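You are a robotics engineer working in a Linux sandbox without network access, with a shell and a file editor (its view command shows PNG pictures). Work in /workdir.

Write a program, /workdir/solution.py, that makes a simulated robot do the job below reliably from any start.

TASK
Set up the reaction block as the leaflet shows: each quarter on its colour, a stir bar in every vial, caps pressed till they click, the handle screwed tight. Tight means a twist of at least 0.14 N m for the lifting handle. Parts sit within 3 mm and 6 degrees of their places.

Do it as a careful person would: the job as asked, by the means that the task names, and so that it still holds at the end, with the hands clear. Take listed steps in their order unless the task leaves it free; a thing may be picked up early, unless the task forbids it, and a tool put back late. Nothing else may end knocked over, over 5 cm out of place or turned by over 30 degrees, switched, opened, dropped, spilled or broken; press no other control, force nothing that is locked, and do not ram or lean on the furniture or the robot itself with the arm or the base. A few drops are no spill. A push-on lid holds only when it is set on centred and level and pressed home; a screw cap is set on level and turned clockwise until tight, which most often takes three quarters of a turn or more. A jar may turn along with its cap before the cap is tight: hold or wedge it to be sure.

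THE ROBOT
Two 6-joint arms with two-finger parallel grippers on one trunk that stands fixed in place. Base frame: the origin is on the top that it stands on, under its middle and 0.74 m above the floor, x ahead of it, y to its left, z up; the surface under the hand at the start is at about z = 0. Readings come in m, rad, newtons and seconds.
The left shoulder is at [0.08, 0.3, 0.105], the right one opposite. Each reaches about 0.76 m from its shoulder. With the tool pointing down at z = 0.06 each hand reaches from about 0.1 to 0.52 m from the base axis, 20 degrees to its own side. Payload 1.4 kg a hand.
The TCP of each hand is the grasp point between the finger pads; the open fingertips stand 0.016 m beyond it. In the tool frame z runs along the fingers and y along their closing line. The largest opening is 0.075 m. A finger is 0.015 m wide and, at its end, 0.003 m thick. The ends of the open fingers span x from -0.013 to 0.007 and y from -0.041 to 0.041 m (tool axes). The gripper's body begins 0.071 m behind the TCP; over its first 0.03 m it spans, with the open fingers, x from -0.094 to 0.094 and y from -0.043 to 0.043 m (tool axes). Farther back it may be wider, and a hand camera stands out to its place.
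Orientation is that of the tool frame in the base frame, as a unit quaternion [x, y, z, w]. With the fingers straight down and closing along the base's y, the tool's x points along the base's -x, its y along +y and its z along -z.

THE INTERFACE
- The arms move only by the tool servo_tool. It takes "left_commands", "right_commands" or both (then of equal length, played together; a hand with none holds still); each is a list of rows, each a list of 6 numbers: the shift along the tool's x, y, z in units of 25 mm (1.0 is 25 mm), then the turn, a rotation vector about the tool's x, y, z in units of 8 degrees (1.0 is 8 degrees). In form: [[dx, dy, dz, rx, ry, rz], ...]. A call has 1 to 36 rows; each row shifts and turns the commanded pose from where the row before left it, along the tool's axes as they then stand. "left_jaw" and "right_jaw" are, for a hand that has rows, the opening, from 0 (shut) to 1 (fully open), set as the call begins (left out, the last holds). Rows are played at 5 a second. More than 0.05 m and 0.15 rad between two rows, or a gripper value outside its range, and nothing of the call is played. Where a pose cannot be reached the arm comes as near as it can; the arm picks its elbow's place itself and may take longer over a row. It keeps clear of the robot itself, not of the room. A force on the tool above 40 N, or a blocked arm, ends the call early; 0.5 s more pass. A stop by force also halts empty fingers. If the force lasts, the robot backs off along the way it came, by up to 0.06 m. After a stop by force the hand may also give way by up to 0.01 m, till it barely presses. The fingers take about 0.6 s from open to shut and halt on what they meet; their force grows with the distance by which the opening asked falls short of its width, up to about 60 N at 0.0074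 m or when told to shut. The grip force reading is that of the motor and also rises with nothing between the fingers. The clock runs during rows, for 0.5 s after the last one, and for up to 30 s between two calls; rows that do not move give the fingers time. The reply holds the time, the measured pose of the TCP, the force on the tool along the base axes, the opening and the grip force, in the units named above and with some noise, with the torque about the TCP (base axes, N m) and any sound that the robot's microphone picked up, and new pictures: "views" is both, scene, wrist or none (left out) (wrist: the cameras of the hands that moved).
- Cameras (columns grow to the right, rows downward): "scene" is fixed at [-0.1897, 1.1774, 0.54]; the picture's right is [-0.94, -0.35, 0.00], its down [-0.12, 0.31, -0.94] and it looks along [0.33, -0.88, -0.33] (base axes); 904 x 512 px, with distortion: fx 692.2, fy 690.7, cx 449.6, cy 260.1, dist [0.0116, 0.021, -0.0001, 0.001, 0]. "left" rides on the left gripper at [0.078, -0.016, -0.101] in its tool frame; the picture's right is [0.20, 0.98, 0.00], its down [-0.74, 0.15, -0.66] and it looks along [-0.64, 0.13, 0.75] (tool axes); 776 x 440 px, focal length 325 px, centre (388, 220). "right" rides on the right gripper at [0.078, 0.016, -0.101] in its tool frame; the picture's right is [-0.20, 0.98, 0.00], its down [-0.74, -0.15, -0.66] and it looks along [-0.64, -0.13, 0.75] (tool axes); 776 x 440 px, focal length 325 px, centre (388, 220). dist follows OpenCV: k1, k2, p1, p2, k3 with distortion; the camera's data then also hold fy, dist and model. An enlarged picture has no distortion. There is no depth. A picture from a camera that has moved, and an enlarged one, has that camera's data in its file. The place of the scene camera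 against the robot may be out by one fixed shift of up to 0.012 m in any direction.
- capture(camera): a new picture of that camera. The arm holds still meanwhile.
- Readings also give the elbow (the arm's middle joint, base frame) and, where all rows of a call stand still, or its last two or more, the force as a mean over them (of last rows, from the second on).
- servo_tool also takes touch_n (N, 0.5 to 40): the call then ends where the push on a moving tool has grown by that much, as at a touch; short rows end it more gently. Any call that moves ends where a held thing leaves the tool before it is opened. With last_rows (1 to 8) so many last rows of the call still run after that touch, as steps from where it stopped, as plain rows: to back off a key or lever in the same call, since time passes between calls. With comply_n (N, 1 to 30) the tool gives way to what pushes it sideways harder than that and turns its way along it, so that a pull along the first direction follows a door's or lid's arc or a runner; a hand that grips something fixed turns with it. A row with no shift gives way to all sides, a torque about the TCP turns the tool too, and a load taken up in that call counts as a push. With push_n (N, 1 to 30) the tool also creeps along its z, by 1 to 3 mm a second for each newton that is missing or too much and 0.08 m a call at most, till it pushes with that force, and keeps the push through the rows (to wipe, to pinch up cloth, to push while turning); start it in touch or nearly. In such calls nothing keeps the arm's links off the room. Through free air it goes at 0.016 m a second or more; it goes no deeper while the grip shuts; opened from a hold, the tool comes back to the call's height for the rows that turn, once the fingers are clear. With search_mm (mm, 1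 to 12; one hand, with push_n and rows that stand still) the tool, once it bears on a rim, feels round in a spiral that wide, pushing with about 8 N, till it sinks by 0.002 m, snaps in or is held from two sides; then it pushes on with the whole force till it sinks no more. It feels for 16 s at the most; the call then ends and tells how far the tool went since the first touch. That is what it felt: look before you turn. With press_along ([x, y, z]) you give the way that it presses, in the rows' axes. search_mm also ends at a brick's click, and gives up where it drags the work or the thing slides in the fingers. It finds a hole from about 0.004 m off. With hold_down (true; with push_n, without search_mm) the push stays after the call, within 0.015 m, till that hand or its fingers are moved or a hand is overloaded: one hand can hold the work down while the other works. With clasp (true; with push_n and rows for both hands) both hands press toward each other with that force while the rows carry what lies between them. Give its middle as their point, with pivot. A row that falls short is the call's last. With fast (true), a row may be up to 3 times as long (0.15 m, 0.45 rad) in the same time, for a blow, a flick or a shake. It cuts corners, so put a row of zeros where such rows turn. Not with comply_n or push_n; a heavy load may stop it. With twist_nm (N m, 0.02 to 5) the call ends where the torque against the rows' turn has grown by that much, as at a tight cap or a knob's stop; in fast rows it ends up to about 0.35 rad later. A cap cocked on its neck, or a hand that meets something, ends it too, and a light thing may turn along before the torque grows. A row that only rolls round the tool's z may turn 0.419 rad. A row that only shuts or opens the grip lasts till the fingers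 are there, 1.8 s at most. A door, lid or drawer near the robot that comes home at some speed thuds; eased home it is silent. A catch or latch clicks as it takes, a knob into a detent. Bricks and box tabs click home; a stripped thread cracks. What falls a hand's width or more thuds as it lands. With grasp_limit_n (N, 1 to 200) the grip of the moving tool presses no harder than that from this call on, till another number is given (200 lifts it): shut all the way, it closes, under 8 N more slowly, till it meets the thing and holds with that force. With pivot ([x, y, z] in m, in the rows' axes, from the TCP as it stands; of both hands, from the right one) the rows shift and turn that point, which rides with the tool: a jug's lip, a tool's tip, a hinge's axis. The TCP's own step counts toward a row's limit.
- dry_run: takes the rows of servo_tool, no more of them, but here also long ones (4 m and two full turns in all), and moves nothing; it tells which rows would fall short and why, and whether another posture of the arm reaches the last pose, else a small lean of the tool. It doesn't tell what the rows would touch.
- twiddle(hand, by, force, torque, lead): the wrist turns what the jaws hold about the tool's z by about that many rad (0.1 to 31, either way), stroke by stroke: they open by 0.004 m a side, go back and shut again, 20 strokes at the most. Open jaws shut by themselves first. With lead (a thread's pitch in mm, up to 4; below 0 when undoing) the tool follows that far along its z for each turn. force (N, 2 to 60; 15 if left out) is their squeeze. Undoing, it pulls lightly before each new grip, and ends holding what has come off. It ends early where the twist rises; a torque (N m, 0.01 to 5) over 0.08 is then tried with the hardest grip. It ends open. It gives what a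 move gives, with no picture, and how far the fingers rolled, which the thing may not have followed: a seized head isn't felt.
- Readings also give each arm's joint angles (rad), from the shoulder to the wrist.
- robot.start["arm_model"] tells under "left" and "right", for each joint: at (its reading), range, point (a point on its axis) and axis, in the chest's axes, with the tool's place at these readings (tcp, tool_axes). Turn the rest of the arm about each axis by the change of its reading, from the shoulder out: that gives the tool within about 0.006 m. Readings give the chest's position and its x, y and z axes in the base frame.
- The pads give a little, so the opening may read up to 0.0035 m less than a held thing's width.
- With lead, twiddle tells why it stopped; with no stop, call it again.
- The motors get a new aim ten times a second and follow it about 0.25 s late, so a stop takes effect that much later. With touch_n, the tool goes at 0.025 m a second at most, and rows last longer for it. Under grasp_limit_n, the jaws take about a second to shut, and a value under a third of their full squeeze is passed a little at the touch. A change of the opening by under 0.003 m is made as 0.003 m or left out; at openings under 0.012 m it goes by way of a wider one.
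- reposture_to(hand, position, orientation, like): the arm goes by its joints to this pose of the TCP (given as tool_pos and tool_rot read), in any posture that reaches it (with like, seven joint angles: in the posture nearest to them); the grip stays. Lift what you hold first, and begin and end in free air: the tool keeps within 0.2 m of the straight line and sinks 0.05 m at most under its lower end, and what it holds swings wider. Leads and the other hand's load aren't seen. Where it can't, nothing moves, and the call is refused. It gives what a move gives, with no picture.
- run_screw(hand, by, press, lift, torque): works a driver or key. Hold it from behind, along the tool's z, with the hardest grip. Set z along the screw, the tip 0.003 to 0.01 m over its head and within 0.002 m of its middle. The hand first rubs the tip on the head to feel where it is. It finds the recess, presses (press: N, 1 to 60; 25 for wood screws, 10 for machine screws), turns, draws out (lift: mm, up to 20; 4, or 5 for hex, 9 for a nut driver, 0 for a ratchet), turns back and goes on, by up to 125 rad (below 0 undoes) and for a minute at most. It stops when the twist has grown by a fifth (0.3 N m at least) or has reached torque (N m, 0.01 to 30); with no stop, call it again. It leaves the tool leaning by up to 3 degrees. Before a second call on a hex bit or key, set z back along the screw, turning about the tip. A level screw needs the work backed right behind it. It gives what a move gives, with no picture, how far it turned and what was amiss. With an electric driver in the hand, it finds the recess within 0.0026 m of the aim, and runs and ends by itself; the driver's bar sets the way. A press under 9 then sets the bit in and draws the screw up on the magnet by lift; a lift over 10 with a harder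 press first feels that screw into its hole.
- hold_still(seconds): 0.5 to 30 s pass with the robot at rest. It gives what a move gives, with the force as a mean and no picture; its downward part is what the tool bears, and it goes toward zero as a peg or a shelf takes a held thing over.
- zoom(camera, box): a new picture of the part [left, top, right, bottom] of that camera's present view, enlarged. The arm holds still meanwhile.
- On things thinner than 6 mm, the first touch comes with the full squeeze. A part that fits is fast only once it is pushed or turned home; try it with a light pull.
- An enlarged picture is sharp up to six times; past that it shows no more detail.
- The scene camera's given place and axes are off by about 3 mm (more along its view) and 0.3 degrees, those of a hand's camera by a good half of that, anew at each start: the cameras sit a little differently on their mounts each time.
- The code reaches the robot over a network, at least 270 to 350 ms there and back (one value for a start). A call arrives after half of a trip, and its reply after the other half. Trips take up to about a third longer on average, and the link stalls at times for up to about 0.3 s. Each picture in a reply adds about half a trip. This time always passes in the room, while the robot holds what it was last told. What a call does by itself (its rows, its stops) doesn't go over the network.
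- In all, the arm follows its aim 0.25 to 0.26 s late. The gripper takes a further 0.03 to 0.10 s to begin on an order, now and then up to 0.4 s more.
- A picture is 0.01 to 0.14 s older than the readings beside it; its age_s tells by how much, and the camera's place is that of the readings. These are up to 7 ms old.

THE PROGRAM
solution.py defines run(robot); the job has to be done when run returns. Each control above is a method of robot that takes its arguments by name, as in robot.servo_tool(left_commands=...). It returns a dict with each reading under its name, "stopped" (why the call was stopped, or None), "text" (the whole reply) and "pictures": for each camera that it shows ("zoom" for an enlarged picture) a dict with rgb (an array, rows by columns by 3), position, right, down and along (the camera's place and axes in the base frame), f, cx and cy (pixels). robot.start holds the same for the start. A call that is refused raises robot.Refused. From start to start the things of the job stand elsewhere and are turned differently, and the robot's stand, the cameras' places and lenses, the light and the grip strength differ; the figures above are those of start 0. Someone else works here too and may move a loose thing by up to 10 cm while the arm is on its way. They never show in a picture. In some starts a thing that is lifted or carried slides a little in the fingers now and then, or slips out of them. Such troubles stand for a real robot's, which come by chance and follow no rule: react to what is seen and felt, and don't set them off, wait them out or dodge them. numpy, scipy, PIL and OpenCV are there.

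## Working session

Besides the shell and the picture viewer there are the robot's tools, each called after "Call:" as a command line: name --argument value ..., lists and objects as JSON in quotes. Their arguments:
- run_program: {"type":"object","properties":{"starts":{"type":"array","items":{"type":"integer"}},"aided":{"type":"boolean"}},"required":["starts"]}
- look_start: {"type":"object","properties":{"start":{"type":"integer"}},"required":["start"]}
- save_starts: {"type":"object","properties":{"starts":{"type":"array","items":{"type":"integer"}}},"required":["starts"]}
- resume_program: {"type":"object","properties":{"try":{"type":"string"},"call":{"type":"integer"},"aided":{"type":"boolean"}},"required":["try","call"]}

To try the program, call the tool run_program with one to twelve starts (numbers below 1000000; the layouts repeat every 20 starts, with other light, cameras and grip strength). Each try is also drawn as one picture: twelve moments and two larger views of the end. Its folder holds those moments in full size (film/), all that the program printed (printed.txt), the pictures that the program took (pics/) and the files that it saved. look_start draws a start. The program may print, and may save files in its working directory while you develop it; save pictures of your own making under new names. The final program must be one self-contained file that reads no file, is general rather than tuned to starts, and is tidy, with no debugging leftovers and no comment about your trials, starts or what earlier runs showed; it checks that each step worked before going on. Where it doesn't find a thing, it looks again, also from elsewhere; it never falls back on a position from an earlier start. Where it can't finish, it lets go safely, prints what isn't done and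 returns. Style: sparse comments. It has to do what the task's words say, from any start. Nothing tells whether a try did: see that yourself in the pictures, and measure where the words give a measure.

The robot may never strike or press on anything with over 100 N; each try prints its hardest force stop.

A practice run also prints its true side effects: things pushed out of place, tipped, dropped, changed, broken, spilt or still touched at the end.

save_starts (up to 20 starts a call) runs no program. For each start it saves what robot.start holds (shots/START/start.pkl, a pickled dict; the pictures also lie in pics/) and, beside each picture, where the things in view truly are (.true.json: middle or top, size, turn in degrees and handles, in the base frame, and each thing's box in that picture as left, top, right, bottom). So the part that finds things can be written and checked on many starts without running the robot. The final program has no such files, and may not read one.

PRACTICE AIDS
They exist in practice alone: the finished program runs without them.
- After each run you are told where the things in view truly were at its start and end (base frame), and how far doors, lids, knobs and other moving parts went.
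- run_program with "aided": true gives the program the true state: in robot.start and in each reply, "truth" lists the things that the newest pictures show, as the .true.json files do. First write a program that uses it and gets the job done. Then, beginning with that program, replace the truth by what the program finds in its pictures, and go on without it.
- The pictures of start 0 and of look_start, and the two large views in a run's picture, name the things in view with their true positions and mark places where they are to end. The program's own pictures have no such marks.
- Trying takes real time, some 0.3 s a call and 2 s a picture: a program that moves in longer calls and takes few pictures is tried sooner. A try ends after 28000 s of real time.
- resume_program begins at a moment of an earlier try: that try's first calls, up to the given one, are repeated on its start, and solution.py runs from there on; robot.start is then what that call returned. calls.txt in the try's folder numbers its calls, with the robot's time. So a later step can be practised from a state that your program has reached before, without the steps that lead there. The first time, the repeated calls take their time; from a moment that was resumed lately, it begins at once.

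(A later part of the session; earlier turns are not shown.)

View /workdir/view/m.png

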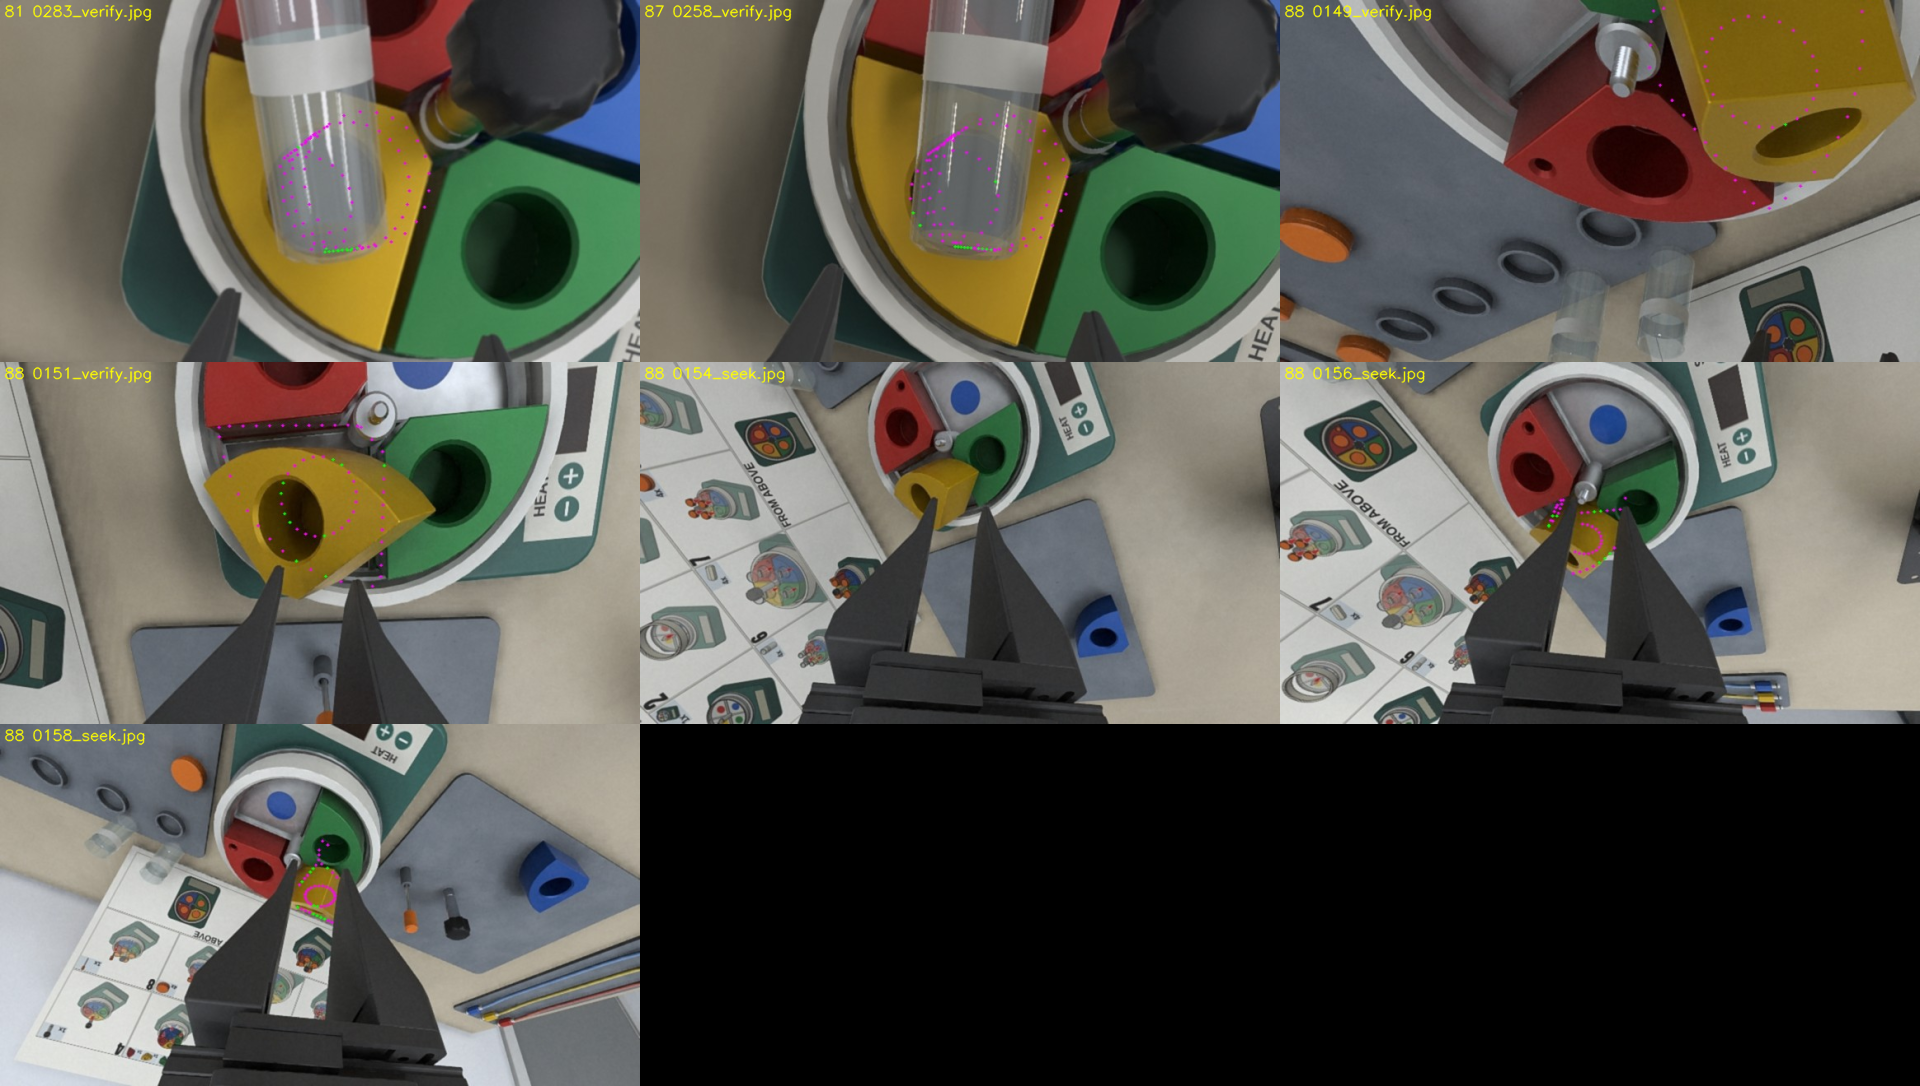

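```bash
cd /workdir; wc -l src/*; cat src/j_job.py
```

```text
   148 src/a_kin.py
   297 src/b_shapes.py
    81 src/c_view.py
   191 src/d_fit.py
    55 src/dbg.py
   249 src/e_arm.py
   157 src/f_room.py
   343 src/g_find.py
   173 src/h_cell.py
   273 src/i_plan.py
   647 src/j_job.py
  2614 total
class Moved(Trouble):
    pass


class Hopeless(Exception):
    pass


def postures(part):
    """Poses from which to fit a resting part, how far it may lean off each, and their weights. A cap may lie aslant on a board's edge."""
    if not isinstance(part.shape, Cap) or part.T[2, 2] < 0.85:
        return [(part.T, None, 1)]
    leaning = lambda v: pose(part.middle, turn(v) @ about(2, yaw_of(part.T))) @ pose(-part.shape.middle)
    return [(leaning(0 * EZ), DEG, 1.06), (part.T, None, 1)] + [(leaning(v), None, 1) for v in heading(np.arange(5) * 72 * DEG) * 17 * DEG]


class Watch(Cell):
    """Keeps track of the parts: on the table, in the hand and on the holder."""

    def near(self, point, reach):
        return [p for p in self.parts if not isinstance(p.shape, Leaflet) and norm(p.middle - point) < reach + p.shape.bound]

    def stack(self):
        return [self.stirrer] + [seat.part for seats in self.steps.values() for seat in seats if seat.part]

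    def marks(self):
        return [p for p in self.stack() if not isinstance(p.shape, Bar)]

    def places(self, shape, centre=None):
        """Where such a part may rest. A stir bar is on its saddle at first, and most likely not if it has to be sought."""
        P = FLOOR_GRID + 0.003 * EZ
        if isinstance(shape, Bar):
            P[:, 2] = self.level[1] + 0.006 if self.level else 0.015
        P = P[P[:, 0] > 0.09 if centre is None else radius(P - centre) < 0.16]
        skip = [p for p in self.parts[2:] if not p.seat] + [p for p in self.fixtures if isinstance(p.shape, Saddle)]
        return P[self.distance(P[:, None] * [1, 1, 0] + 0.013 * EZ, skip, -1) > 0.004]

    def take_stock(self, views):
        for shape in self.shapes:
            missing = shape.count - sum(p.shape is shape for p in self.parts)
            if missing:
                known = [p for p in self.parts if not isinstance(p.shape, Leaflet)]
                self.parts += detect(shape, views, known, self.places(shape))[:missing]

    def inspect(self, arm, part, earlier=()):
        """Measures a part that is at rest, and the hand against it."""
        view, before = self.look(arm, part.middle + barrel(part.shape.bound + 0.015, [-0.01 * EZ, 0.01 * EZ])), part.T
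        views, others, fits = [*earlier, view], [p for p in self.near(part.middle, 0.12) if p is not part], []
        loose = np.array([0.0006, 0.12 * DEG]) * (0.3 + norm(views[0].joints[0] - arm.q))
        for T, lean, bonus in postures(part):
            for v in views:
                v.place(v.expected)
            part.T = part.expected = T
            part.doubt = part.resting_doubt(0.01, lean)
            part.T = shifted(T, best_shift(views[:1], [part], others, 0.014, np.eye(3)[:2], 29)[0])
            if earlier:
                view.nudge(np.r_[-best_shift([view], [part], others, 0.01, view.cam[:3, :2].T)[0], 0, 0, 0])
            adjust(views, [part], others, 0.003, loose)
            fits.append((closeness(views) * bonus, part.T, view.cam, agreement(view.traces)[0]))
        _, part.T, cam, match = max(fits, key=lambda fit: fit[0])
        part.expected = None
        view.place(cam)
        log('inspect', type(part.shape).__name__, match, change(before, part.T) * 1e3, tr(part))
        shot(view, 'inspect')
        if match < 0.42 or not genuine(part, [view]):
            part.T = before
            self.seek(arm, part)
            raise Moved("a part was not where it had been")
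        arm.align(view)
        return view

    def seek(self, arm, part, fell=False):
        """Looks for a part round where it was last seen. One that is not found is struck off the list."""
        views, centre, found = [self.look(arm)], part.middle * [1, 1, 0], None
        others = [p for p in self.near(centre, 0.3) if p is not part]
        if isinstance(part.shape, Vial) and radius(centre - self.stirrer.T[:3, 3]) < 0.1:
            with contextlib.suppress(Trouble):
                view = self.look_down(arm, put(self.stirrer.T, RIM * EZ), 0.065, [*self.stack(), part])
                self.align(view, 0.004)
                found = stranded(part.shape, view, others, self.stirrer)
                log('seek on top', found and (found.middle, np.degrees(tilt_of(found.T)), round(found.match, 2)), REC.truth(found or part))
                shot(view, 'top')
        for k in range(0 if found else 3):
            q, eyes = self.viewpoints(arm, centre, (0.26, 0.3, 0.34), 0.025, 0.11)
            if not len(q):
                break
            novelty = norm(eyes[:, None] - [v.eye for v in views]).min(1).clip(0, 0.1)
            novelty -= 0.03 * self.dimness(eyes, centre + 0.03 * EZ, [part])
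            for goal in q[np.argsort(0.02 * norm(q - arm.angles) - novelty)[:3]]:
                with contextlib.suppress(Trouble):
                    self.travel(arm, goal)
                    views.append(self.look(arm))
                    break
            if not fell or part.shape.paint == "label":
                found = next(iter(detect(part.shape, views, others, self.places(part.shape, centre))), None)
            if k and not found and part.shape.paint != "label":
                found = fallen(part.shape, views, others, centre)
            log('seek', k, found and (found.middle, np.degrees(tilt_of(found.T)), round(found.match, 2)), REC.truth(found or part))
            shot(views[-1], 'seek')
            if found:
                break
        if found:
            part.T = found.T
        else:
            self.parts.remove(part)
        return bool(found)

    def doubt_grip(self, part, loose=1):
        tool, sway = part.holder.tool, min(part.shape.sway * loose, 6 * DEG)
        doubt = np.diag(np.array([0.002 * loose, 0.001, 0.003 * loose, sway / 2, sway, sway / 2]) ** 2)
        part.doubt = moved_doubt(doubt, tool[:3, :3], part.T[:3, 3] - put(tool, 0.008 * EZ))

    def check_grip(self, view, part, others=()):
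        """Measures the part in the hand. If it fits badly, tries whether it has slid and turned between the pads."""
        if isinstance(part.shape, Bar):
            part.match = part.points = 0
            return
        start, arm, faint = part.local, part.holder, 0.4 if part.shape.opaque else 0.3
        self.doubt_grip(part)
        adjust([view], [part], others, 0.003)
        best = part.match * part.points * 1.15 + 2, part.match, part.local if part.match > faint else start, part.expected
        if part.match < 0.66 and part.points > 15:
            for angle in np.array([0, -5, 5, -10, 10, -16, 16, -23, 23, -30, 30]) * DEG:
                part.local = pose(0.008 * EZ, about(1, angle)) @ pose(-0.008 * EZ) @ start
                part.T = shifted(part.T, best_shift([view], [part], others, 0.009, arm.tool[:3, [0, 2]].T)[0])
                part.expected = part.local
                self.doubt_grip(part, 2)
                adjust([view], [part], others, 0.002)
                if part.match > max(0.6, best[1] + 0.03 + 0.1 * abs(angle)) and part.match * part.points > best[0]:
                    best = part.match * part.points * 0.9, part.match, part.local, part.local
            log('SLID?', best[1], change(start, best[2]) * 1e3)
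        _, part.match, part.local, part.expected = best
        arm.used = arm.used.moved_to(inv(part.local))

    def align(self, view, reach, loose=()):
        """Measures the hand's camera against what is on the holder, and with that some loose parts."""
        marks, arm = self.marks(), view.arm
        before, load = {p: p.local for p in [*marks, *loose]}, [arm.held] if arm.held else []
        if reach > 0.004:
            view.nudge(np.r_[-best_shift([view], marks, load, 2 * reach)[0], 0, 0, 0])
        adjust([view], [*marks, *loose], load, min(reach, 0.004), (reach * 0.7, 0.4 * DEG))
        match = agreement(t for t in view.traces if t.part in marks)[0]
        log('align', match, 'cam', change(arm.tool, view.tool) * 1e3)
        if match < 0.4:
            shot(view, 'lost')
            for p, local in before.items():
                p.local = local
            self.follow_holder(arm)
            raise Moved("the holder was not where it had been")
        for p in marks[1:]:
            p.seat.confine()
        arm.align(view)

    def look_at_seat(self, arm, seat, part, wide=False):
        if wide or seat.below.part is self.stirrer:
            around = put(self.stirrer.T, RIM * EZ) + barrel(0.08, [0 * EZ])
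        else:
            around = put(seat.T, seat.entry * EZ) + barrel(0.045, [0 * EZ])
        return self.look(arm, np.vstack([around, put(part.T, skin(part.shape))]))

    def register(self, arm, seat, reach, wide=False):
        """Measures the seat and the part in the hand in one picture."""
        view = self.look_at_seat(arm, seat, arm.held, wide)
        self.align(view, reach)
        before, traces = arm.held.local, view.traces  #dbg
        self.check_grip(view, arm.held, self.marks())
        view.traces = view.traces + traces  #dbg
        log('held', arm.held.match, arm.held.points, change(before, arm.held.local) * 1e3, tr(arm.held, seat.below.part))
        shot(view, 'register')

    def follow_holder(self, arm):
        """Looks whether the stirrer has been pushed, and if so where to."""
        centre, stack, marks, load = self.stirrer.T, self.stack(), self.marks(), [arm.held] if arm.held else []
        arm.drift, before, fits = np.zeros(6), {p: p.T for p in stack}, []
        self.withdraw(arm)
        view = self.look_down(arm, put(centre, RIM * EZ), 0.2, stack)
        for T in (centre, holder_guess(view, centre, [p.shape.paint for p in stack])):
            view.update()
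            cam = view.cam
            for p in stack:
                p.T = T @ inv(centre) @ before[p]
            view.nudge(np.r_[-best_shift([view], marks, load, 0.012)[0], 0, 0, 0])
            adjust([view], marks, load, 0.004, (0.005, 1.5 * DEG))
            fits.append((agreement(view.traces)[0] + 0.08 * (T is centre), cam @ inv(view.cam) @ self.stirrer.T))
        match, T = max(fits, key=lambda fit: fit[0])
        T = pose(put(T, RIM * EZ) * [1, 1, 0] + centre[2, 3] * EZ, about(2, yaw_of(T)))
        log('follow holder', [round(f[0], 2) for f in fits], change(centre, T) * 1e3)
        shot(view, 'follow')
        for p in stack:
            p.T = (T @ inv(centre) if match > 0.58 else np.eye(4)) @ before[p]

    def sits(self, view, seat, part):
        """Measures a part that has been let go. Tells whether it rests in its seat."""
        left_at, part.T, part.doubt = part.T, seat.T, doubts(0.0015, 2.5 * DEG, part.shape.spin, 0.003)
        self.align(view, 0.004, [part])
        fits = [(part.match + 0.08, part.points, part.T)]
        leaning = [nudged(seat.T, np.r_[0.004 * EZ, lean]) for lean in [0 * EZ, *heading(np.arange(4) * np.pi / 2) * 5 * DEG]]
        for T in [left_at, *leaning] if part.match < 0.8 else []:
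            part.T, part.doubt = T, doubts(0.003, 5 * DEG, part.shape.spin, 0.003)
            adjust([view], [part], self.marks(), 0.003, (0.0002, 0.05 * DEG))
            fits.append((part.match, part.points, part.T))
        part.match, part.points, part.T = max(fits, key=lambda fit: fit[0])
        off = inv(seat.T) @ part.T
        log('verify', off[:3, 3] * 1e3, np.degrees([tilt_of(off), yaw_of(off)]), [round(f[0], 2) for f in fits], part.points, REC.truth(part))
        shot(view, 'verify')
        low, level, aside = part.shape.seated
        return part.match > 0.5 and part.points > 20 and off[2, 3] < low and tilt_of(off) < level and radius(off[:3, 3]) < aside

    def verify(self, arm, seat, part):
        if self.sits(self.look_at_seat(arm, seat, part), seat, part):
            return True
        view = self.look_down(arm, put(seat.T, seat.entry * EZ), part.shape.bound + 0.03, [part])
        seated = self.sits(view, seat, part)
        found = isinstance(part.shape, Vial) and stranded(part.shape, view, self.marks(), self.stirrer)
        if found and found.match > part.match:
            part.T = found.T
            return False
        if not seated and part.match < 0.5:
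            self.seek(arm, part, True)
        return seated

    def floor_colours(self, view, vial):
        """The vial's floor as it is seen through its mouth."""
        P = grid(np.arange(-10, 11) * 1e-3, np.arange(-10, 11) * 1e-3, [0.004])
        eye = put(inv(vial.T), view.eye)
        P = put(vial.T, P[(radius(P) < 0.0095) & (radius(P + (eye - P) * (Vial.height - 0.004) / eye[2]) < 0.0115)])
        P = P[view.open_at(view.pixel(P)) & ~hidden(P, view.eye, [(p.shape, p.T) for p in self.marks() if isinstance(p.shape, Handle)])]
        log('floor points', len(P), np.degrees(np.arccos(unit(eye)[2])))
        return view.sample(view.pixel(P), cv2.GaussianBlur(view.smooth, (0, 0), view.f / 800))

    def verify_bar(self, arm, seat, part):
        """Looks into the vial, and round about if it seems empty."""
        vial = seat.below.part
        part.T = vial.T @ pose(0.005 * EZ)
        view = self.look_down(arm, part.middle, 0.04, [vial, part])
        self.align(view, 0.005)
        colours = self.floor_colours(view, vial)
        log('bar', len(colours) and (np.ptp(np.percentile(tones(colours)[:, 0], [4, 96])), likeness(colours, seat.below.below.shape.paint).mean()), REC.truth(part))
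        shot(view, 'bar')
        if len(colours) > 60 and likeness(colours, seat.below.below.shape.paint).mean() > 0.7:
            self.reopen(seat.below)
            raise Trouble("a vial had left its hole")
        if len(colours) <= 60 or np.ptp(np.percentile(tones(colours)[:, 0], [4, 96])) < 0.2:
            if self.seek(arm, part, True):
                return False
            self.parts.append(part)
        return True

    def reopen(self, seat):
        """Has the part in this seat, and what it holds, looked at again."""
        for other in itertools.chain(*self.steps.values()):
            if other.part and seat in (other, other.below):
                other.candidate, other.part = other.part, None
                other.candidate.seat = None

    def judge(self, seat):
        """Looks whether the part that was let go over the seat is in it."""
        part = seat.candidate
        arm = min(self.arms, key=lambda arm: norm(arm.tool[:3, 3] - seat.T[:3, 3]))
        seated = (self.verify_bar if isinstance(part.shape, Bar) else self.verify)(arm, seat, part)
        seat.candidate = None
        if not seated:
            raise Trouble("a part did not come to rest in its seat")
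        seat.take(part)


class Job(Watch):
    def prepare(self):
        self.find_stirrer()
        self.learn_arms()
        self.parts.append(find_leaflet(self.views, self.stirrer) or Part(Leaflet(), pose(self.stirrer.T[:3, 3] + 0.14 * EX)))
< truncated lines 285-362 >
...m.held.shape.bound + 0.015, [-0.01 * EZ, 0.01 * EZ]))
        self.check_grip(view, arm.held, [p for p in self.near(arm.held.middle, 0.1) if p is not arm.held])
        log('in hand', arm.held.match, arm.held.points, tr(arm.held))
        shot(view, 'in hand')

    def put_down(self, arm, station):
        part, T = arm.held, self.holding(arm, station)
        self.travel(arm, inverse(arm.base, shifted(T, station.rise * EZ) @ inv(part.local)))
        self.weigh_up(arm)
        T = self.holding(arm, station)
        self.travel(arm, inverse(arm.base, shifted(T, station.rise * EZ) @ inv(part.local)))
        arm.glide(shifted(T, 0.008 * EZ) @ inv(part.local))
        for depth in (0.003, 0.006, 0.009):
            goal = shifted(T, -depth * EZ) @ inv(part.local)
            arm.glide(goal, 0.004, free=False)
            log('put down', depth, arm.miss(goal, np.zeros(3)) * 1e3, arm.wrench)
            if arm.miss(goal, np.zeros(3))[2] > 0.003:
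                break
        arm.relax()
        self.release(arm)
        part.T = station.after.poses[0]

    def empty(self, arm):
        """Puts down what the hand holds. If need be, the fingertips meet the ground a little before the part does."""
        part = arm.held
        spots = self.free_spots([part])
        for most, slack in ((2, 0), (8, 0.005)):
            stations = rests(part.shape, spots, 0) + rests(part.shape, spots, 180, most) * (not isinstance(part.shape, Bar))
            for s in stations:
                s.floor -= slack
            costs = [rate(self, arm, part, s, [arm.used])[0][0] + 6 * ramp(s.after.poses[0, 2, 2], 1, 0.9) + 2 * (s.after is not s)
                     for s in stations]
            if np.isfinite(min(costs, default=np.inf)):
                return self.put_down(arm, stations[np.argmin(costs)])
        raise Trouble("there is no place to put a part down")

    def recover(self, arm, seat):
        """Looks for the part that the hand has lost. One lost over its seat may have dropped into it."""
        part = arm.held
        part.hand_to(None)
        arm.held, part.tried = None, seat
        log('LOST', type(part.shape).__name__, part.middle * 1e3)
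        if part.astray() and not isinstance(part.shape, (Cap, Handle)):
            seat.candidate = part
        else:
            part.T = shifted(part.T, min(0, 0.003 - underside(part.shape, part.T)) * EZ)
        arm.grip(arm.used.opening)
        self.withdraw(arm)
        if not seat.candidate:
            self.seek(arm, part, True)

    def line_up(self, arm, seat, aside):
        """Brings the part in the hand over its seat. Returns the tool's pose for each height of the part above that."""
        part, station = arm.held, seat.station()
        goal = self.first_stroke(arm, station) if isinstance(seat.shape, Handle) else self.holding(arm, station)
        spin = pose(part.shape.bias * EX) @ inv(seat.T) @ goal
        offset = aside.real * np.cross(arm.aim[:3, 1], EZ) + aside.imag * arm.aim[:3, 1] * [1, 1, 0]
        over = lambda height: shifted(seat.T @ spin, height * EZ + offset) @ inv(part.local)
        planned = over(station.rise)
        if self.approach(arm, planned, put(self.stirrer.T, RIM * EZ)):
            self.register(arm, seat, 0.006, True)
        for k, height in enumerate([station.rise] + [seat.entry + 0.004] * 3):
            if differ(planned, over(station.rise), 0.012, 7 * DEG):
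                raise Moved("the part slid in the fingers")
            if not k:
                self.travel(arm, inverse(arm.base, over(height)))
            arm.settle(over(height), part.local[:3, 3], 0.0015, 2)
            before = arm.miss(over(height), part.local[:3, 3])
            self.register(arm, seat, 0.002 if k else 0.005)
            miss = arm.miss(over(height), part.local[:3, 3])
            log('line up', k, miss * 1e3, np.degrees(change(arm.tool, over(height))[3:]))
            if k and norm(miss - before) < 0.001:
                break
        if isinstance(part.shape, Vial) and (part.points < 30 or part.match < 0.3):
            raise Trouble("the vial in the hand is hard to see")
        arm.settle(over(height), part.local[:3, 3], 0.0007, 5)
        return over

    def sink(self, arm, over, height, push=0):
        """Lowers the part to that height, and stirs it about if it catches. Returns the height that it has got to."""
        reached = lambda: arm.miss(over(0), arm.held.local[:3, 3])[2]
        arm.glide(over(height), 0.005, free=False, push=push)
        for size in (0.0015, 0.003):
            log('sink', height, arm.miss(over(0), arm.held.local[:3, 3]) * 1e3, arm.wrench)
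            if reached() > height + 0.003:
                ring = heading(np.arange(13) * np.pi / 4) * size * ramp(np.arange(13), 12, 9)[:, None]
                path = inverse(arm.base, np.array([shifted(over(reached()), d) for d in ring]))
                arm.follow(path, 0.004, free=False, push=min((reached() - height) / 0.003, 2.5))
                arm.glide(over(height), 0.005, free=False, push=push)
            else:
                break
        return reached()

    def lower(self, arm, seat, over):
        """Brings the part into the mouth of its seat, and on as far as the fingers can follow. Tells whether it is in."""
        shape, early, inside = seat.shape, arm.used.early, seat.entry - 0.003
        if isinstance(shape, Bar):
            arm.settle(over(0), arm.held.local[:3, 3])
            log('bar over', arm.miss(over(0), arm.held.local[:3, 3]) * 1e3)
            return norm(arm.miss(over(0), arm.held.local[:3, 3])) < 0.003
        height = self.sink(arm, over, max(seat.entry - shape.lead, early))
        if early + 0.002 < height < inside and shape.fall:
            height = self.sink(arm, over, early, 0.7)
        log('lowered', height)
        return height < min(inside, shape.fall or 1)

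    def enter(self, arm, seat, aside=0):
        """Brings the part into its seat. Each new attempt aims a little otherwise: ahead of the hand, or (imaginary) to its side."""
        for attempt, shift in enumerate([0, 1, -1, 1j, -1j, 0, 2, 1 + 1j, 1 - 1j][:9 if isinstance(seat.shape, (Handle, Probe)) else 4]):
            try:
                over = self.line_up(arm, seat, aside + 0.0009 * shift)
                if self.lower(arm, seat, over):
                    arm.held.tried = seat
                    return over
                arm.glide(over(seat.station().rise), free=False)
                if attempt:
                    raise Trouble("a part caught on its seat")
            except Moved:
                log('TROUBLE', sys.exc_info()[1])
                continue
            except Trouble:
                log('TROUBLE', sys.exc_info()[1])
                arm.failed.append(arm.aim)
                self.withdraw(arm)
                self.weigh_up(arm)
        raise Trouble("a part did not go in")

    def insert(self, arm, seat):
        part = arm.held
        if isinstance(part.shape, Cap):
            self.click_on(arm, seat)
        elif isinstance(part.shape, Handle):
            self.screw(arm, self.enter(arm, seat, 0.001))
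        else:
            self.enter(arm, seat)
            if not isinstance(part.shape, Bar):
                arm.relax()
            seat.candidate = part
        self.release(arm)
        if not seat.candidate:
            seat.take(part)

    def press(self, arm, over, clicks):
        """Bears straight down, harder and harder till it clicks, and steers against the hand's sliding aside."""
        point, steer = arm.held.local[:3, 3], np.zeros(6)
        height = lambda: arm.miss(over(0), point)[2]
        for force in (4, 7, 10, 13, 16, 20, 24, 28):
            if self.clicks > clicks or height() < -0.009:
                break
            q = inverse(arm.base, over(height()))
            arm.bear(arm.motor_angles(q), arm.give(q, force * DOWN, point) + force * steer)
            steer += 0.6 * (inverse(arm.base, over(height())) - arm.angles) / max(force, 6)
            log('press', force, arm.miss(over(0), point) * 1e3, np.degrees(change(over(0), arm.tool)[3:]), arm.wrench, arm.gap)
        arm.relax()

    def click_on(self, arm, seat):
        """Presses the cap on. One that does not click is lifted off, and tried again a little to either side."""
        clicks = self.clicks
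        for aside in (0, 0, 0.0025, -0.0025):
            over = self.enter(arm, seat, aside)
            self.press(arm, over, clicks)
            if self.clicks > clicks:
                return
            log('TROUBLE no click')
            arm.glide(over(seat.station().rise), free=False)
        raise Trouble("a cap did not click")

    def strokes(self, arm, T, local):
        """Turns of the handle, running clockwise, over the widest range that is free."""
        angles = np.arange(180, -181, -5) * DEG
        tools = T @ pose(R=about(2, angles)) @ inv(local)
        q = inverse(arm.base, tools)
        good = (arm.leeway(q) > 0.04) & (abs(q[:, 4]) < 0.7)
        good[good] = self.clearance(arm, q[good], arm.used.opening, skip=[arm.held]) > 0.004
        runs = [list(run) for ok, run in itertools.groupby(range(len(q)), good.__getitem__) if ok]
        return angles[min(runs, key=lambda run: abs(np.array(run) - 36).min())] if runs else angles[36:37]

    def first_stroke(self, arm, station):
        T = self.holding(arm, station)
        angles = self.strokes(arm, T, arm.held.local)
        station.poses = T @ pose(R=about(2, angles[angles < max(61 * DEG, angles[-1] + DEG)][:6]))
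        return self.holding(arm, station)

    def screw(self, arm, over):
        """Turns the handle, stroke by stroke, till the twist stops it twice running, the second time with a fresh grip."""
        local, T = arm.held.local, over(0) @ arm.held.local
        angles = self.strokes(arm, T, local)
        if np.ptp(angles) < 60 * DEG:
            self.release(arm)
            raise Trouble("the handle cannot be turned with this grip")
        turned = lambda: yaw_of(inv(T) @ arm.held.T)
        path = lambda angles: inverse(arm.base, shifted(T, 0.002 * EZ) @ pose(R=about(2, angles)) @ inv(local))
        stroke, total, stalls = angles[angles < max(1e-3, angles[-1] + DEG)][:28], 0, 0
        log('strokes', np.degrees(angles[[0, -1]]), arm.held.T[:3, 3] * 1e3)
        while total < 50 and stalls < 5:
            arm.follow(path(stroke), 0.012 if stalls else 0.025, free=False, push=1, twist_nm=0.2)
            gain = stroke[0] - turned()
            stalls = ((stalls if gain < 20 * DEG else 0) + 1) * ("torque" in (arm.stopped or ""))
            total += max(gain, 0.3)
            log('stroke', total / 2 / np.pi, np.degrees(gain), (arm.held.T - T)[:3, 3] * 1e3, arm.wrench, arm.gap)
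            if stalls > 1 and total > 5 * np.pi:
                return arm.relax()
            stroke = angles[max(0, abs(angles).argmin() - 8):][:28]
            arm.grip(arm.used.opening)
            arm.follow(path(np.linspace(turned(), stroke[0], 20)))
            arm.grip(0, grasp_limit_n=Handle.squeeze)
        self.release(arm)
        raise Hopeless("the handle jammed on its thread") if stalls else Trouble("the handle did not get tight")

    def fetch(self, seat):
        """Takes a part for the seat, and brings it there or to a place on the way."""
        loose = lambda: [p for p in self.parts if p.shape is seat.shape and not p.seat]
        for aside in (14, -14):
            if not loose():
                self.survey(aside)
                self.take_stock(self.views)
            if not loose() and seat.shape.paint != "label":
                known = [p for p in self.parts if not isinstance(p.shape, Leaflet)]
                found = (fallen(seat.shape, self.views, known, p) for p in grid((0.2, 0.5), (-0.45, -0.15, 0.15, 0.45), [0]))
                self.parts += sorted(filter(None, found), key=lambda p: (0.4 - p.match) * p.points)[:1]
        if not loose():
            raise Hopeless("a part was not found")
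        part, move = plan(self, [p for p in loose() if p.astray()] or loose(), seat.station())
        log('PLAN', type(seat.shape).__name__, seat.shape.paint, move.cost, move.arm.name, part.middle * 1e3, 'tilt', np.degrees(np.arccos(-move.grip.T[2, 2])),
            '' if move.station.final else 'relay', move.station.poses[0][:3, 3] * 1e3)
        if not np.isfinite(move.cost):
            if part.astray() and part.shape.fall:
                seat.candidate = part
            else:
                self.seek(min(self.arms, key=lambda arm: norm(arm.base - part.middle)), part, True)
            raise Trouble("a part is out of reach")
        self.take(part, move)
        if not move.station.final:
            return self.put_down(move.arm, move.station)
        try:
            self.insert(move.arm, seat)
        except Trouble:
            if isinstance(seat.below.shape, Vial):
                self.reopen(seat.below)
            raise

    def fill(self, seat):
        failure = "a part could not be seated"
        holding = lambda: next((arm for arm in self.arms if arm.held), None)
        for _ in range(20):
            try:
                try:
                    if holding():
                        self.empty(holding())
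                    elif not seat.candidate:
                        self.fetch(seat)
                except Slipped:
                    self.recover(holding(), seat)
                if seat.candidate:
                    self.judge(seat)
            except Trouble as trouble:
                failure = trouble
                log('TROUBLE', trouble)
                for arm in self.arms:
                    if arm.aim is not None and not isinstance(trouble, Moved):
                        arm.failed.append(arm.aim)
            for arm in self.arms:
                arm.aim = None
            if seat.part or not seat.below.part:
                return
        raise Hopeless(failure)

    def undone(self):
        return {name: empty for name, seats in self.steps.items() if (empty := [seat for seat in seats if not seat.part])}

    def work(self):
        self.prepare()
        for _ in range(30):
            if not self.undone():
                return
            checkpoint(self)
            self.fill(hardest(self, next(iter(self.undone().values()))))
        raise Hopeless("parts kept leaving their seats")

    def stand_down(self):
        """Leaves both hands empty and clear of the work."""
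        for arm in self.arms:
            for step in (self.empty, self.empty, self.release):
                with contextlib.suppress(Trouble, Slipped):
                    if arm.held:
                        step(arm)
        for arm in self.arms:
            with contextlib.suppress(Trouble):
                self.park(arm)


def run(robot):
    job = Job(robot)
    try:
        job.work()
    except Exception as reason:
        log(traceback.format_exc())
        print(f"Stopped: {reason}. Not done: {', '.join(job.undone()) or 'any of the steps'}.")
    job.stand_down()
```

```bash
cd /workdir; sed -n 282,365p src/j_job.py; cat dev/fn.sh
```

```text
            log('found', type(part.shape).__name__, part.middle * 1e3, np.degrees(tilt_of(part.T)))
        self.ground = 0.012

    def take(self, part, move):
        arm, grip, shape, tcp = move.arm, move.grip, part.shape, np.zeros(3)
        arm.drift, twist, rise = np.zeros(6), inv(part.T) @ move.source, source(part).rise
        grasp = lambda back: shifted(part.T @ twist @ grip.T, (part.T @ twist)[:3, :3] @ grip.back * back)
        arm.aim = planned = grasp(0)

        def inspect(*earlier):
            view = self.inspect(arm, part, earlier)
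            if differ(planned, grasp(0), 0.006, 5 * DEG):
                station = source(part)
                station.poses = (part.T @ twist)[None]
                if differ(planned, grasp(0), 0.015, 25 * DEG) or rate(self, arm, part, station, [grip])[0][0] > move.cost + 1.5:
                    raise Moved("a part had shifted")
            return view

        views = [inspect()] if self.approach(arm, grasp(HOVER), part.middle, grip.opening) else []
        self.travel(arm, inverse(arm.base, grasp(HOVER)), grip.opening)
        inspect(*views)
        arm.glide(grasp(0.022))
        arm.settle(grasp(0.022), within=0.0015)
        arm.glide(grasp(0), 0.008, free=False)
        miss = arm.miss(grasp(0), tcp)
        for within in (0.002, 0.002, 0.0028, 0.0028) if norm(miss) < 0.006 else ():
            arm.settle(grasp(0), within=within, tries=1)
        log('at grasp', miss * 1e3, arm.miss(grasp(0), tcp) * 1e3, arm.wrench)
        if 0.0025 < arm.miss(grasp(0), tcp)[2] < 0.008:
            # The fingertips have met the ground, so the part lies higher than it seemed.
            part.T = shifted(part.T, (arm.miss(grasp(0), tcp)[2] - 0.002) * EZ)
            arm.relax()
        off = put(inv(arm.tool), grasp(0)[:3, 3])
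        if norm(off) < 0.004:
            arm.grip(0, grasp_limit_n=shape.squeeze)
            log('gap', arm.gap, grip.width)
        if not -0.0009 - 8e-5 * shape.squeeze < arm.gap - grip.width < 0.003:
            part.T = shifted(part.T, -0.004 * EZ * (arm.gap < grip.width))
            arm.grip(grip.opening)
            arm.glide(grasp(HOVER))
            raise Trouble("the grip failed")
        part.T = arm.tool @ pose(off * [1, 0, 1]) @ inv(grip.T)
        part.hand_to(arm)
        arm.held, arm.held_gap, arm.used, part.tried = part, arm.gap, grip, None
        arm.glide(shifted(arm.tool, rise * (part.T[:3, 2] if isinstance(shape, Probe) and part.T[2, 2] > 0.9 else EZ)))

    def release(self, arm):
        part, grip = arm.held, arm.used
        back = part.T[:3, :3] @ grip.back
        part.hand_to(None)
        arm.held = None
        arm.grip(grip.opening)
        if isinstance(part.shape, Bar) and part.astray() and arm.gap < grip.opening - 0.0015:
            # The fingertips are spread in the vial's mouth and would lift it.
            log('TROUBLE fingers in the mouth')
            arm.grip(0.013)
        arm.glide(shifted(arm.tool, back * HOVER))

    def holding(self, arm, station):
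        """The best pose for the part in the hand at that station."""
        cost, poses = rate(self, arm, arm.held, station, [arm.used])
        if not np.isfinite(cost[0]):
            raise Trouble("the place is out of reach with this grip")
        arm.aim = poses[0] @ arm.used.T
        return poses[0]

    def weigh_up(self, arm):
        view = self.look(arm, arm.held.middle + barrel(arm.held.shape.bound + 0.015, [-0.01 * EZ, 0.01 * EZ]))
        self.check_grip(view, arm.held, [p for p in self.near(arm.held.middle, 0.1) if p is not arm.held])
        log('in hand', arm.held.match, arm.held.points, tr(arm.held))
        shot(view, 'in hand')

    def put_down(self, arm, station):
        part, T = arm.held, self.holding(arm, station)
        self.travel(arm, inverse(arm.base, shifted(T, station.rise * EZ) @ inv(part.local)))
        self.weigh_up(arm)
        T = self.holding(arm, station)
        self.travel(arm, inverse(arm.base, shifted(T, station.rise * EZ) @ inv(part.local)))
        arm.glide(shifted(T, 0.008 * EZ) @ inv(part.local))
        for depth in (0.003, 0.006, 0.009):
            goal = shifted(T, -depth * EZ) @ inv(part.local)
            arm.glide(goal, 0.004, free=False)
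            log('put down', depth, arm.miss(goal, np.zeros(3)) * 1e3, arm.wrench)
            if arm.miss(goal, np.zeros(3))[2] > 0.003:
show () 
{ 
    awk -v a=$2 -v b=$3 '{n=substr($1,2)+0; if(n>=a && n<=b) print}' runs/${RUN:-016}_start$1/log.txt | cut -c1-${4:-190}
}
```

```bash
cd /workdir; source dev/fn.sh; RUN=024 show 88 112 160 260
```

```text
[112 263 cpu29] align 0.9172 cam [-0.424  0.073  0.53   1.252 -1.669  1.03 ]
[112 263 cpu29] held 0.6739 57 [ 0.121 -0.216 -0.044  5.545 -0.999  8.097] TR [-1.6 -1.   0.4] tilt 0/1
[112 263 cpu29] line up 0 [ 0.138  0.123 -0.504] [-0.149 -0.104  0.428]
[114 266 cpu29] align 0.9 cam [ 0.007 -0.083 -0.377  0.437 -1.228 -0.205]
[114 266 cpu29] SLID? 0.6468 [-0.433  0.011  0.412  0.754 -5.218  6.184]
[114 266 cpu29] held 0.6468 46 [-0.433  0.011  0.412  0.754 -5.218  6.184] TR [-0.8 -0.2 -0.1] tilt 0/1
[114 266 cpu29] line up 1 [-0.581  0.162  0.074] [0.345 0.164 0.582]
[115 268 cpu29] sink 0.001 [ 0.764 -0.259  1.159] [ 3.2  -0.4   0.8  -0.03  0.02 -0.04]
[115 268 cpu29] lowered 0.0012
[119 273 cpu29] align 0.9498 cam [ 0.388 -0.189  0.091 -0.138  2.782  0.319]
[119 273 cpu29] verify [ 0.013 -0.349 -0.359] [ 0.478 -0.255] [np.float64(0.95)] 65 ([0.311, 0.147, 0.089], 0)
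[119 273 cpu30] PLAN Quarter yellow 1.8138 left [243.324 493.828  24.263] tilt 15.0  [369.137 130.65   73.458]
[121 279 cpu30] inspect Quarter 0.4877 [  0.018  -2.141   3.089 -12.062  -2.675 -18.996] TR [ 0.5 21.8 -3.2] tilt 10/10
[123 283 cpu30] inspect Quarter 0.4802 [-0.175  0.258  0.059 -0.948  7.409  1.45 ] TR [ 0.6 21.5 -3.3] tilt 10/9
[126 288 cpu30] at grasp [ 0.568 -0.996 -0.405] [ 0.568 -0.996 -0.405] [-0.3   0.3   1.7  -0.05  0.01 -0.06]
[127 290 cpu30] gap 0.0142 0.0131
[132 301 cpu30] align 0.7349 cam [ 0.875 -0.221  0.19  -0.287 -5.294  1.515]
[132 301 cpu31] SLID? 0.284 [0. 0. 0. 0. 0. 0.]
[132 301 cpu31] held 0.284 63 [0. 0. 0. 0. 0. 0.] TR [-12.4 -12.4  -1. ] tilt 0/0
[132 301 cpu31] line up 0 [ 0.853 -0.889 -1.494] [-0.338  0.288  0.178]
[135 305 cpu31] align 0.7357 cam [-0.034 -0.599  0.387 -0.789 -2.559 -2.064]
[135 305 cpu31] SLID? 0.323 [0. 0. 0. 0. 0. 0.]
[135 305 cpu31] held 0.323 61 [0. 0. 0. 0. 0. 0.] TR [-14.1 -12.4   0.4] tilt 7/3
[135 305 cpu31] line up 1 [ 5.348 -1.348 15.032] [ 1.025  2.9   -0.147]
[141 316 cpu31] sink 0.002 [ 8.388  0.363 16.998] [ 4.    0.7  13.8  -0.26  0.25 -0.05]
[143 320 cpu31] sink 0.002 [ 8.578  0.521 16.843] [ 2.9   0.7  11.9  -0.16  0.2  -0.03]
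[145 325 cpu31] lowered 0.0172
[146 327 cpu31] STOPPED stopped in row 4 (left hand): the held thing left the tool; the commanded pose is now the measured one
[146 327 cpu31] LOST Quarter [368.788 129.756 115.236]
[149 331 cpu32] align 0.8109 cam [ 0.144 -0.776 -0.615 -3.322  3.446 -0.651]
[149 331 cpu32] verify [0.739 0.664 1.291] [ 1.7   -2.607] [np.float64(0.28), np.float64(0.2), np.float64(0.15), np.float64(0.19), np.float64(0.12), np.float64(0.19), np.float64(0.13)] 52 ([0.366, 0.144, 0.109], 33)
[151 337 cpu32] align 0.728 cam [-2.24  -0.629  0.142  4.808  3.318 -3.927]
[151 337 cpu32] verify [-1.244  0.985  0.502] [  2.419 -10.358] [np.float64(0.26), np.float64(0.2), np.float64(0.22), np.float64(0.17), np.float64(0.18), np.float64(0.26), np.float64(0.24)] 61 ([0.366, 0.144, 0.109], 33)
[154 341 cpu33] seek 0 None ([0.366, 0.144, 0.109], 33)
[156 344 cpu37] seek 1 None ([0.366, 0.144, 0.109], 33)
[158 352 cpu44] seek 2 None ([0.366, 0.144, 0.109], 33)
[158 352 cpu44] TROUBLE a part did not come to rest in its seat
```

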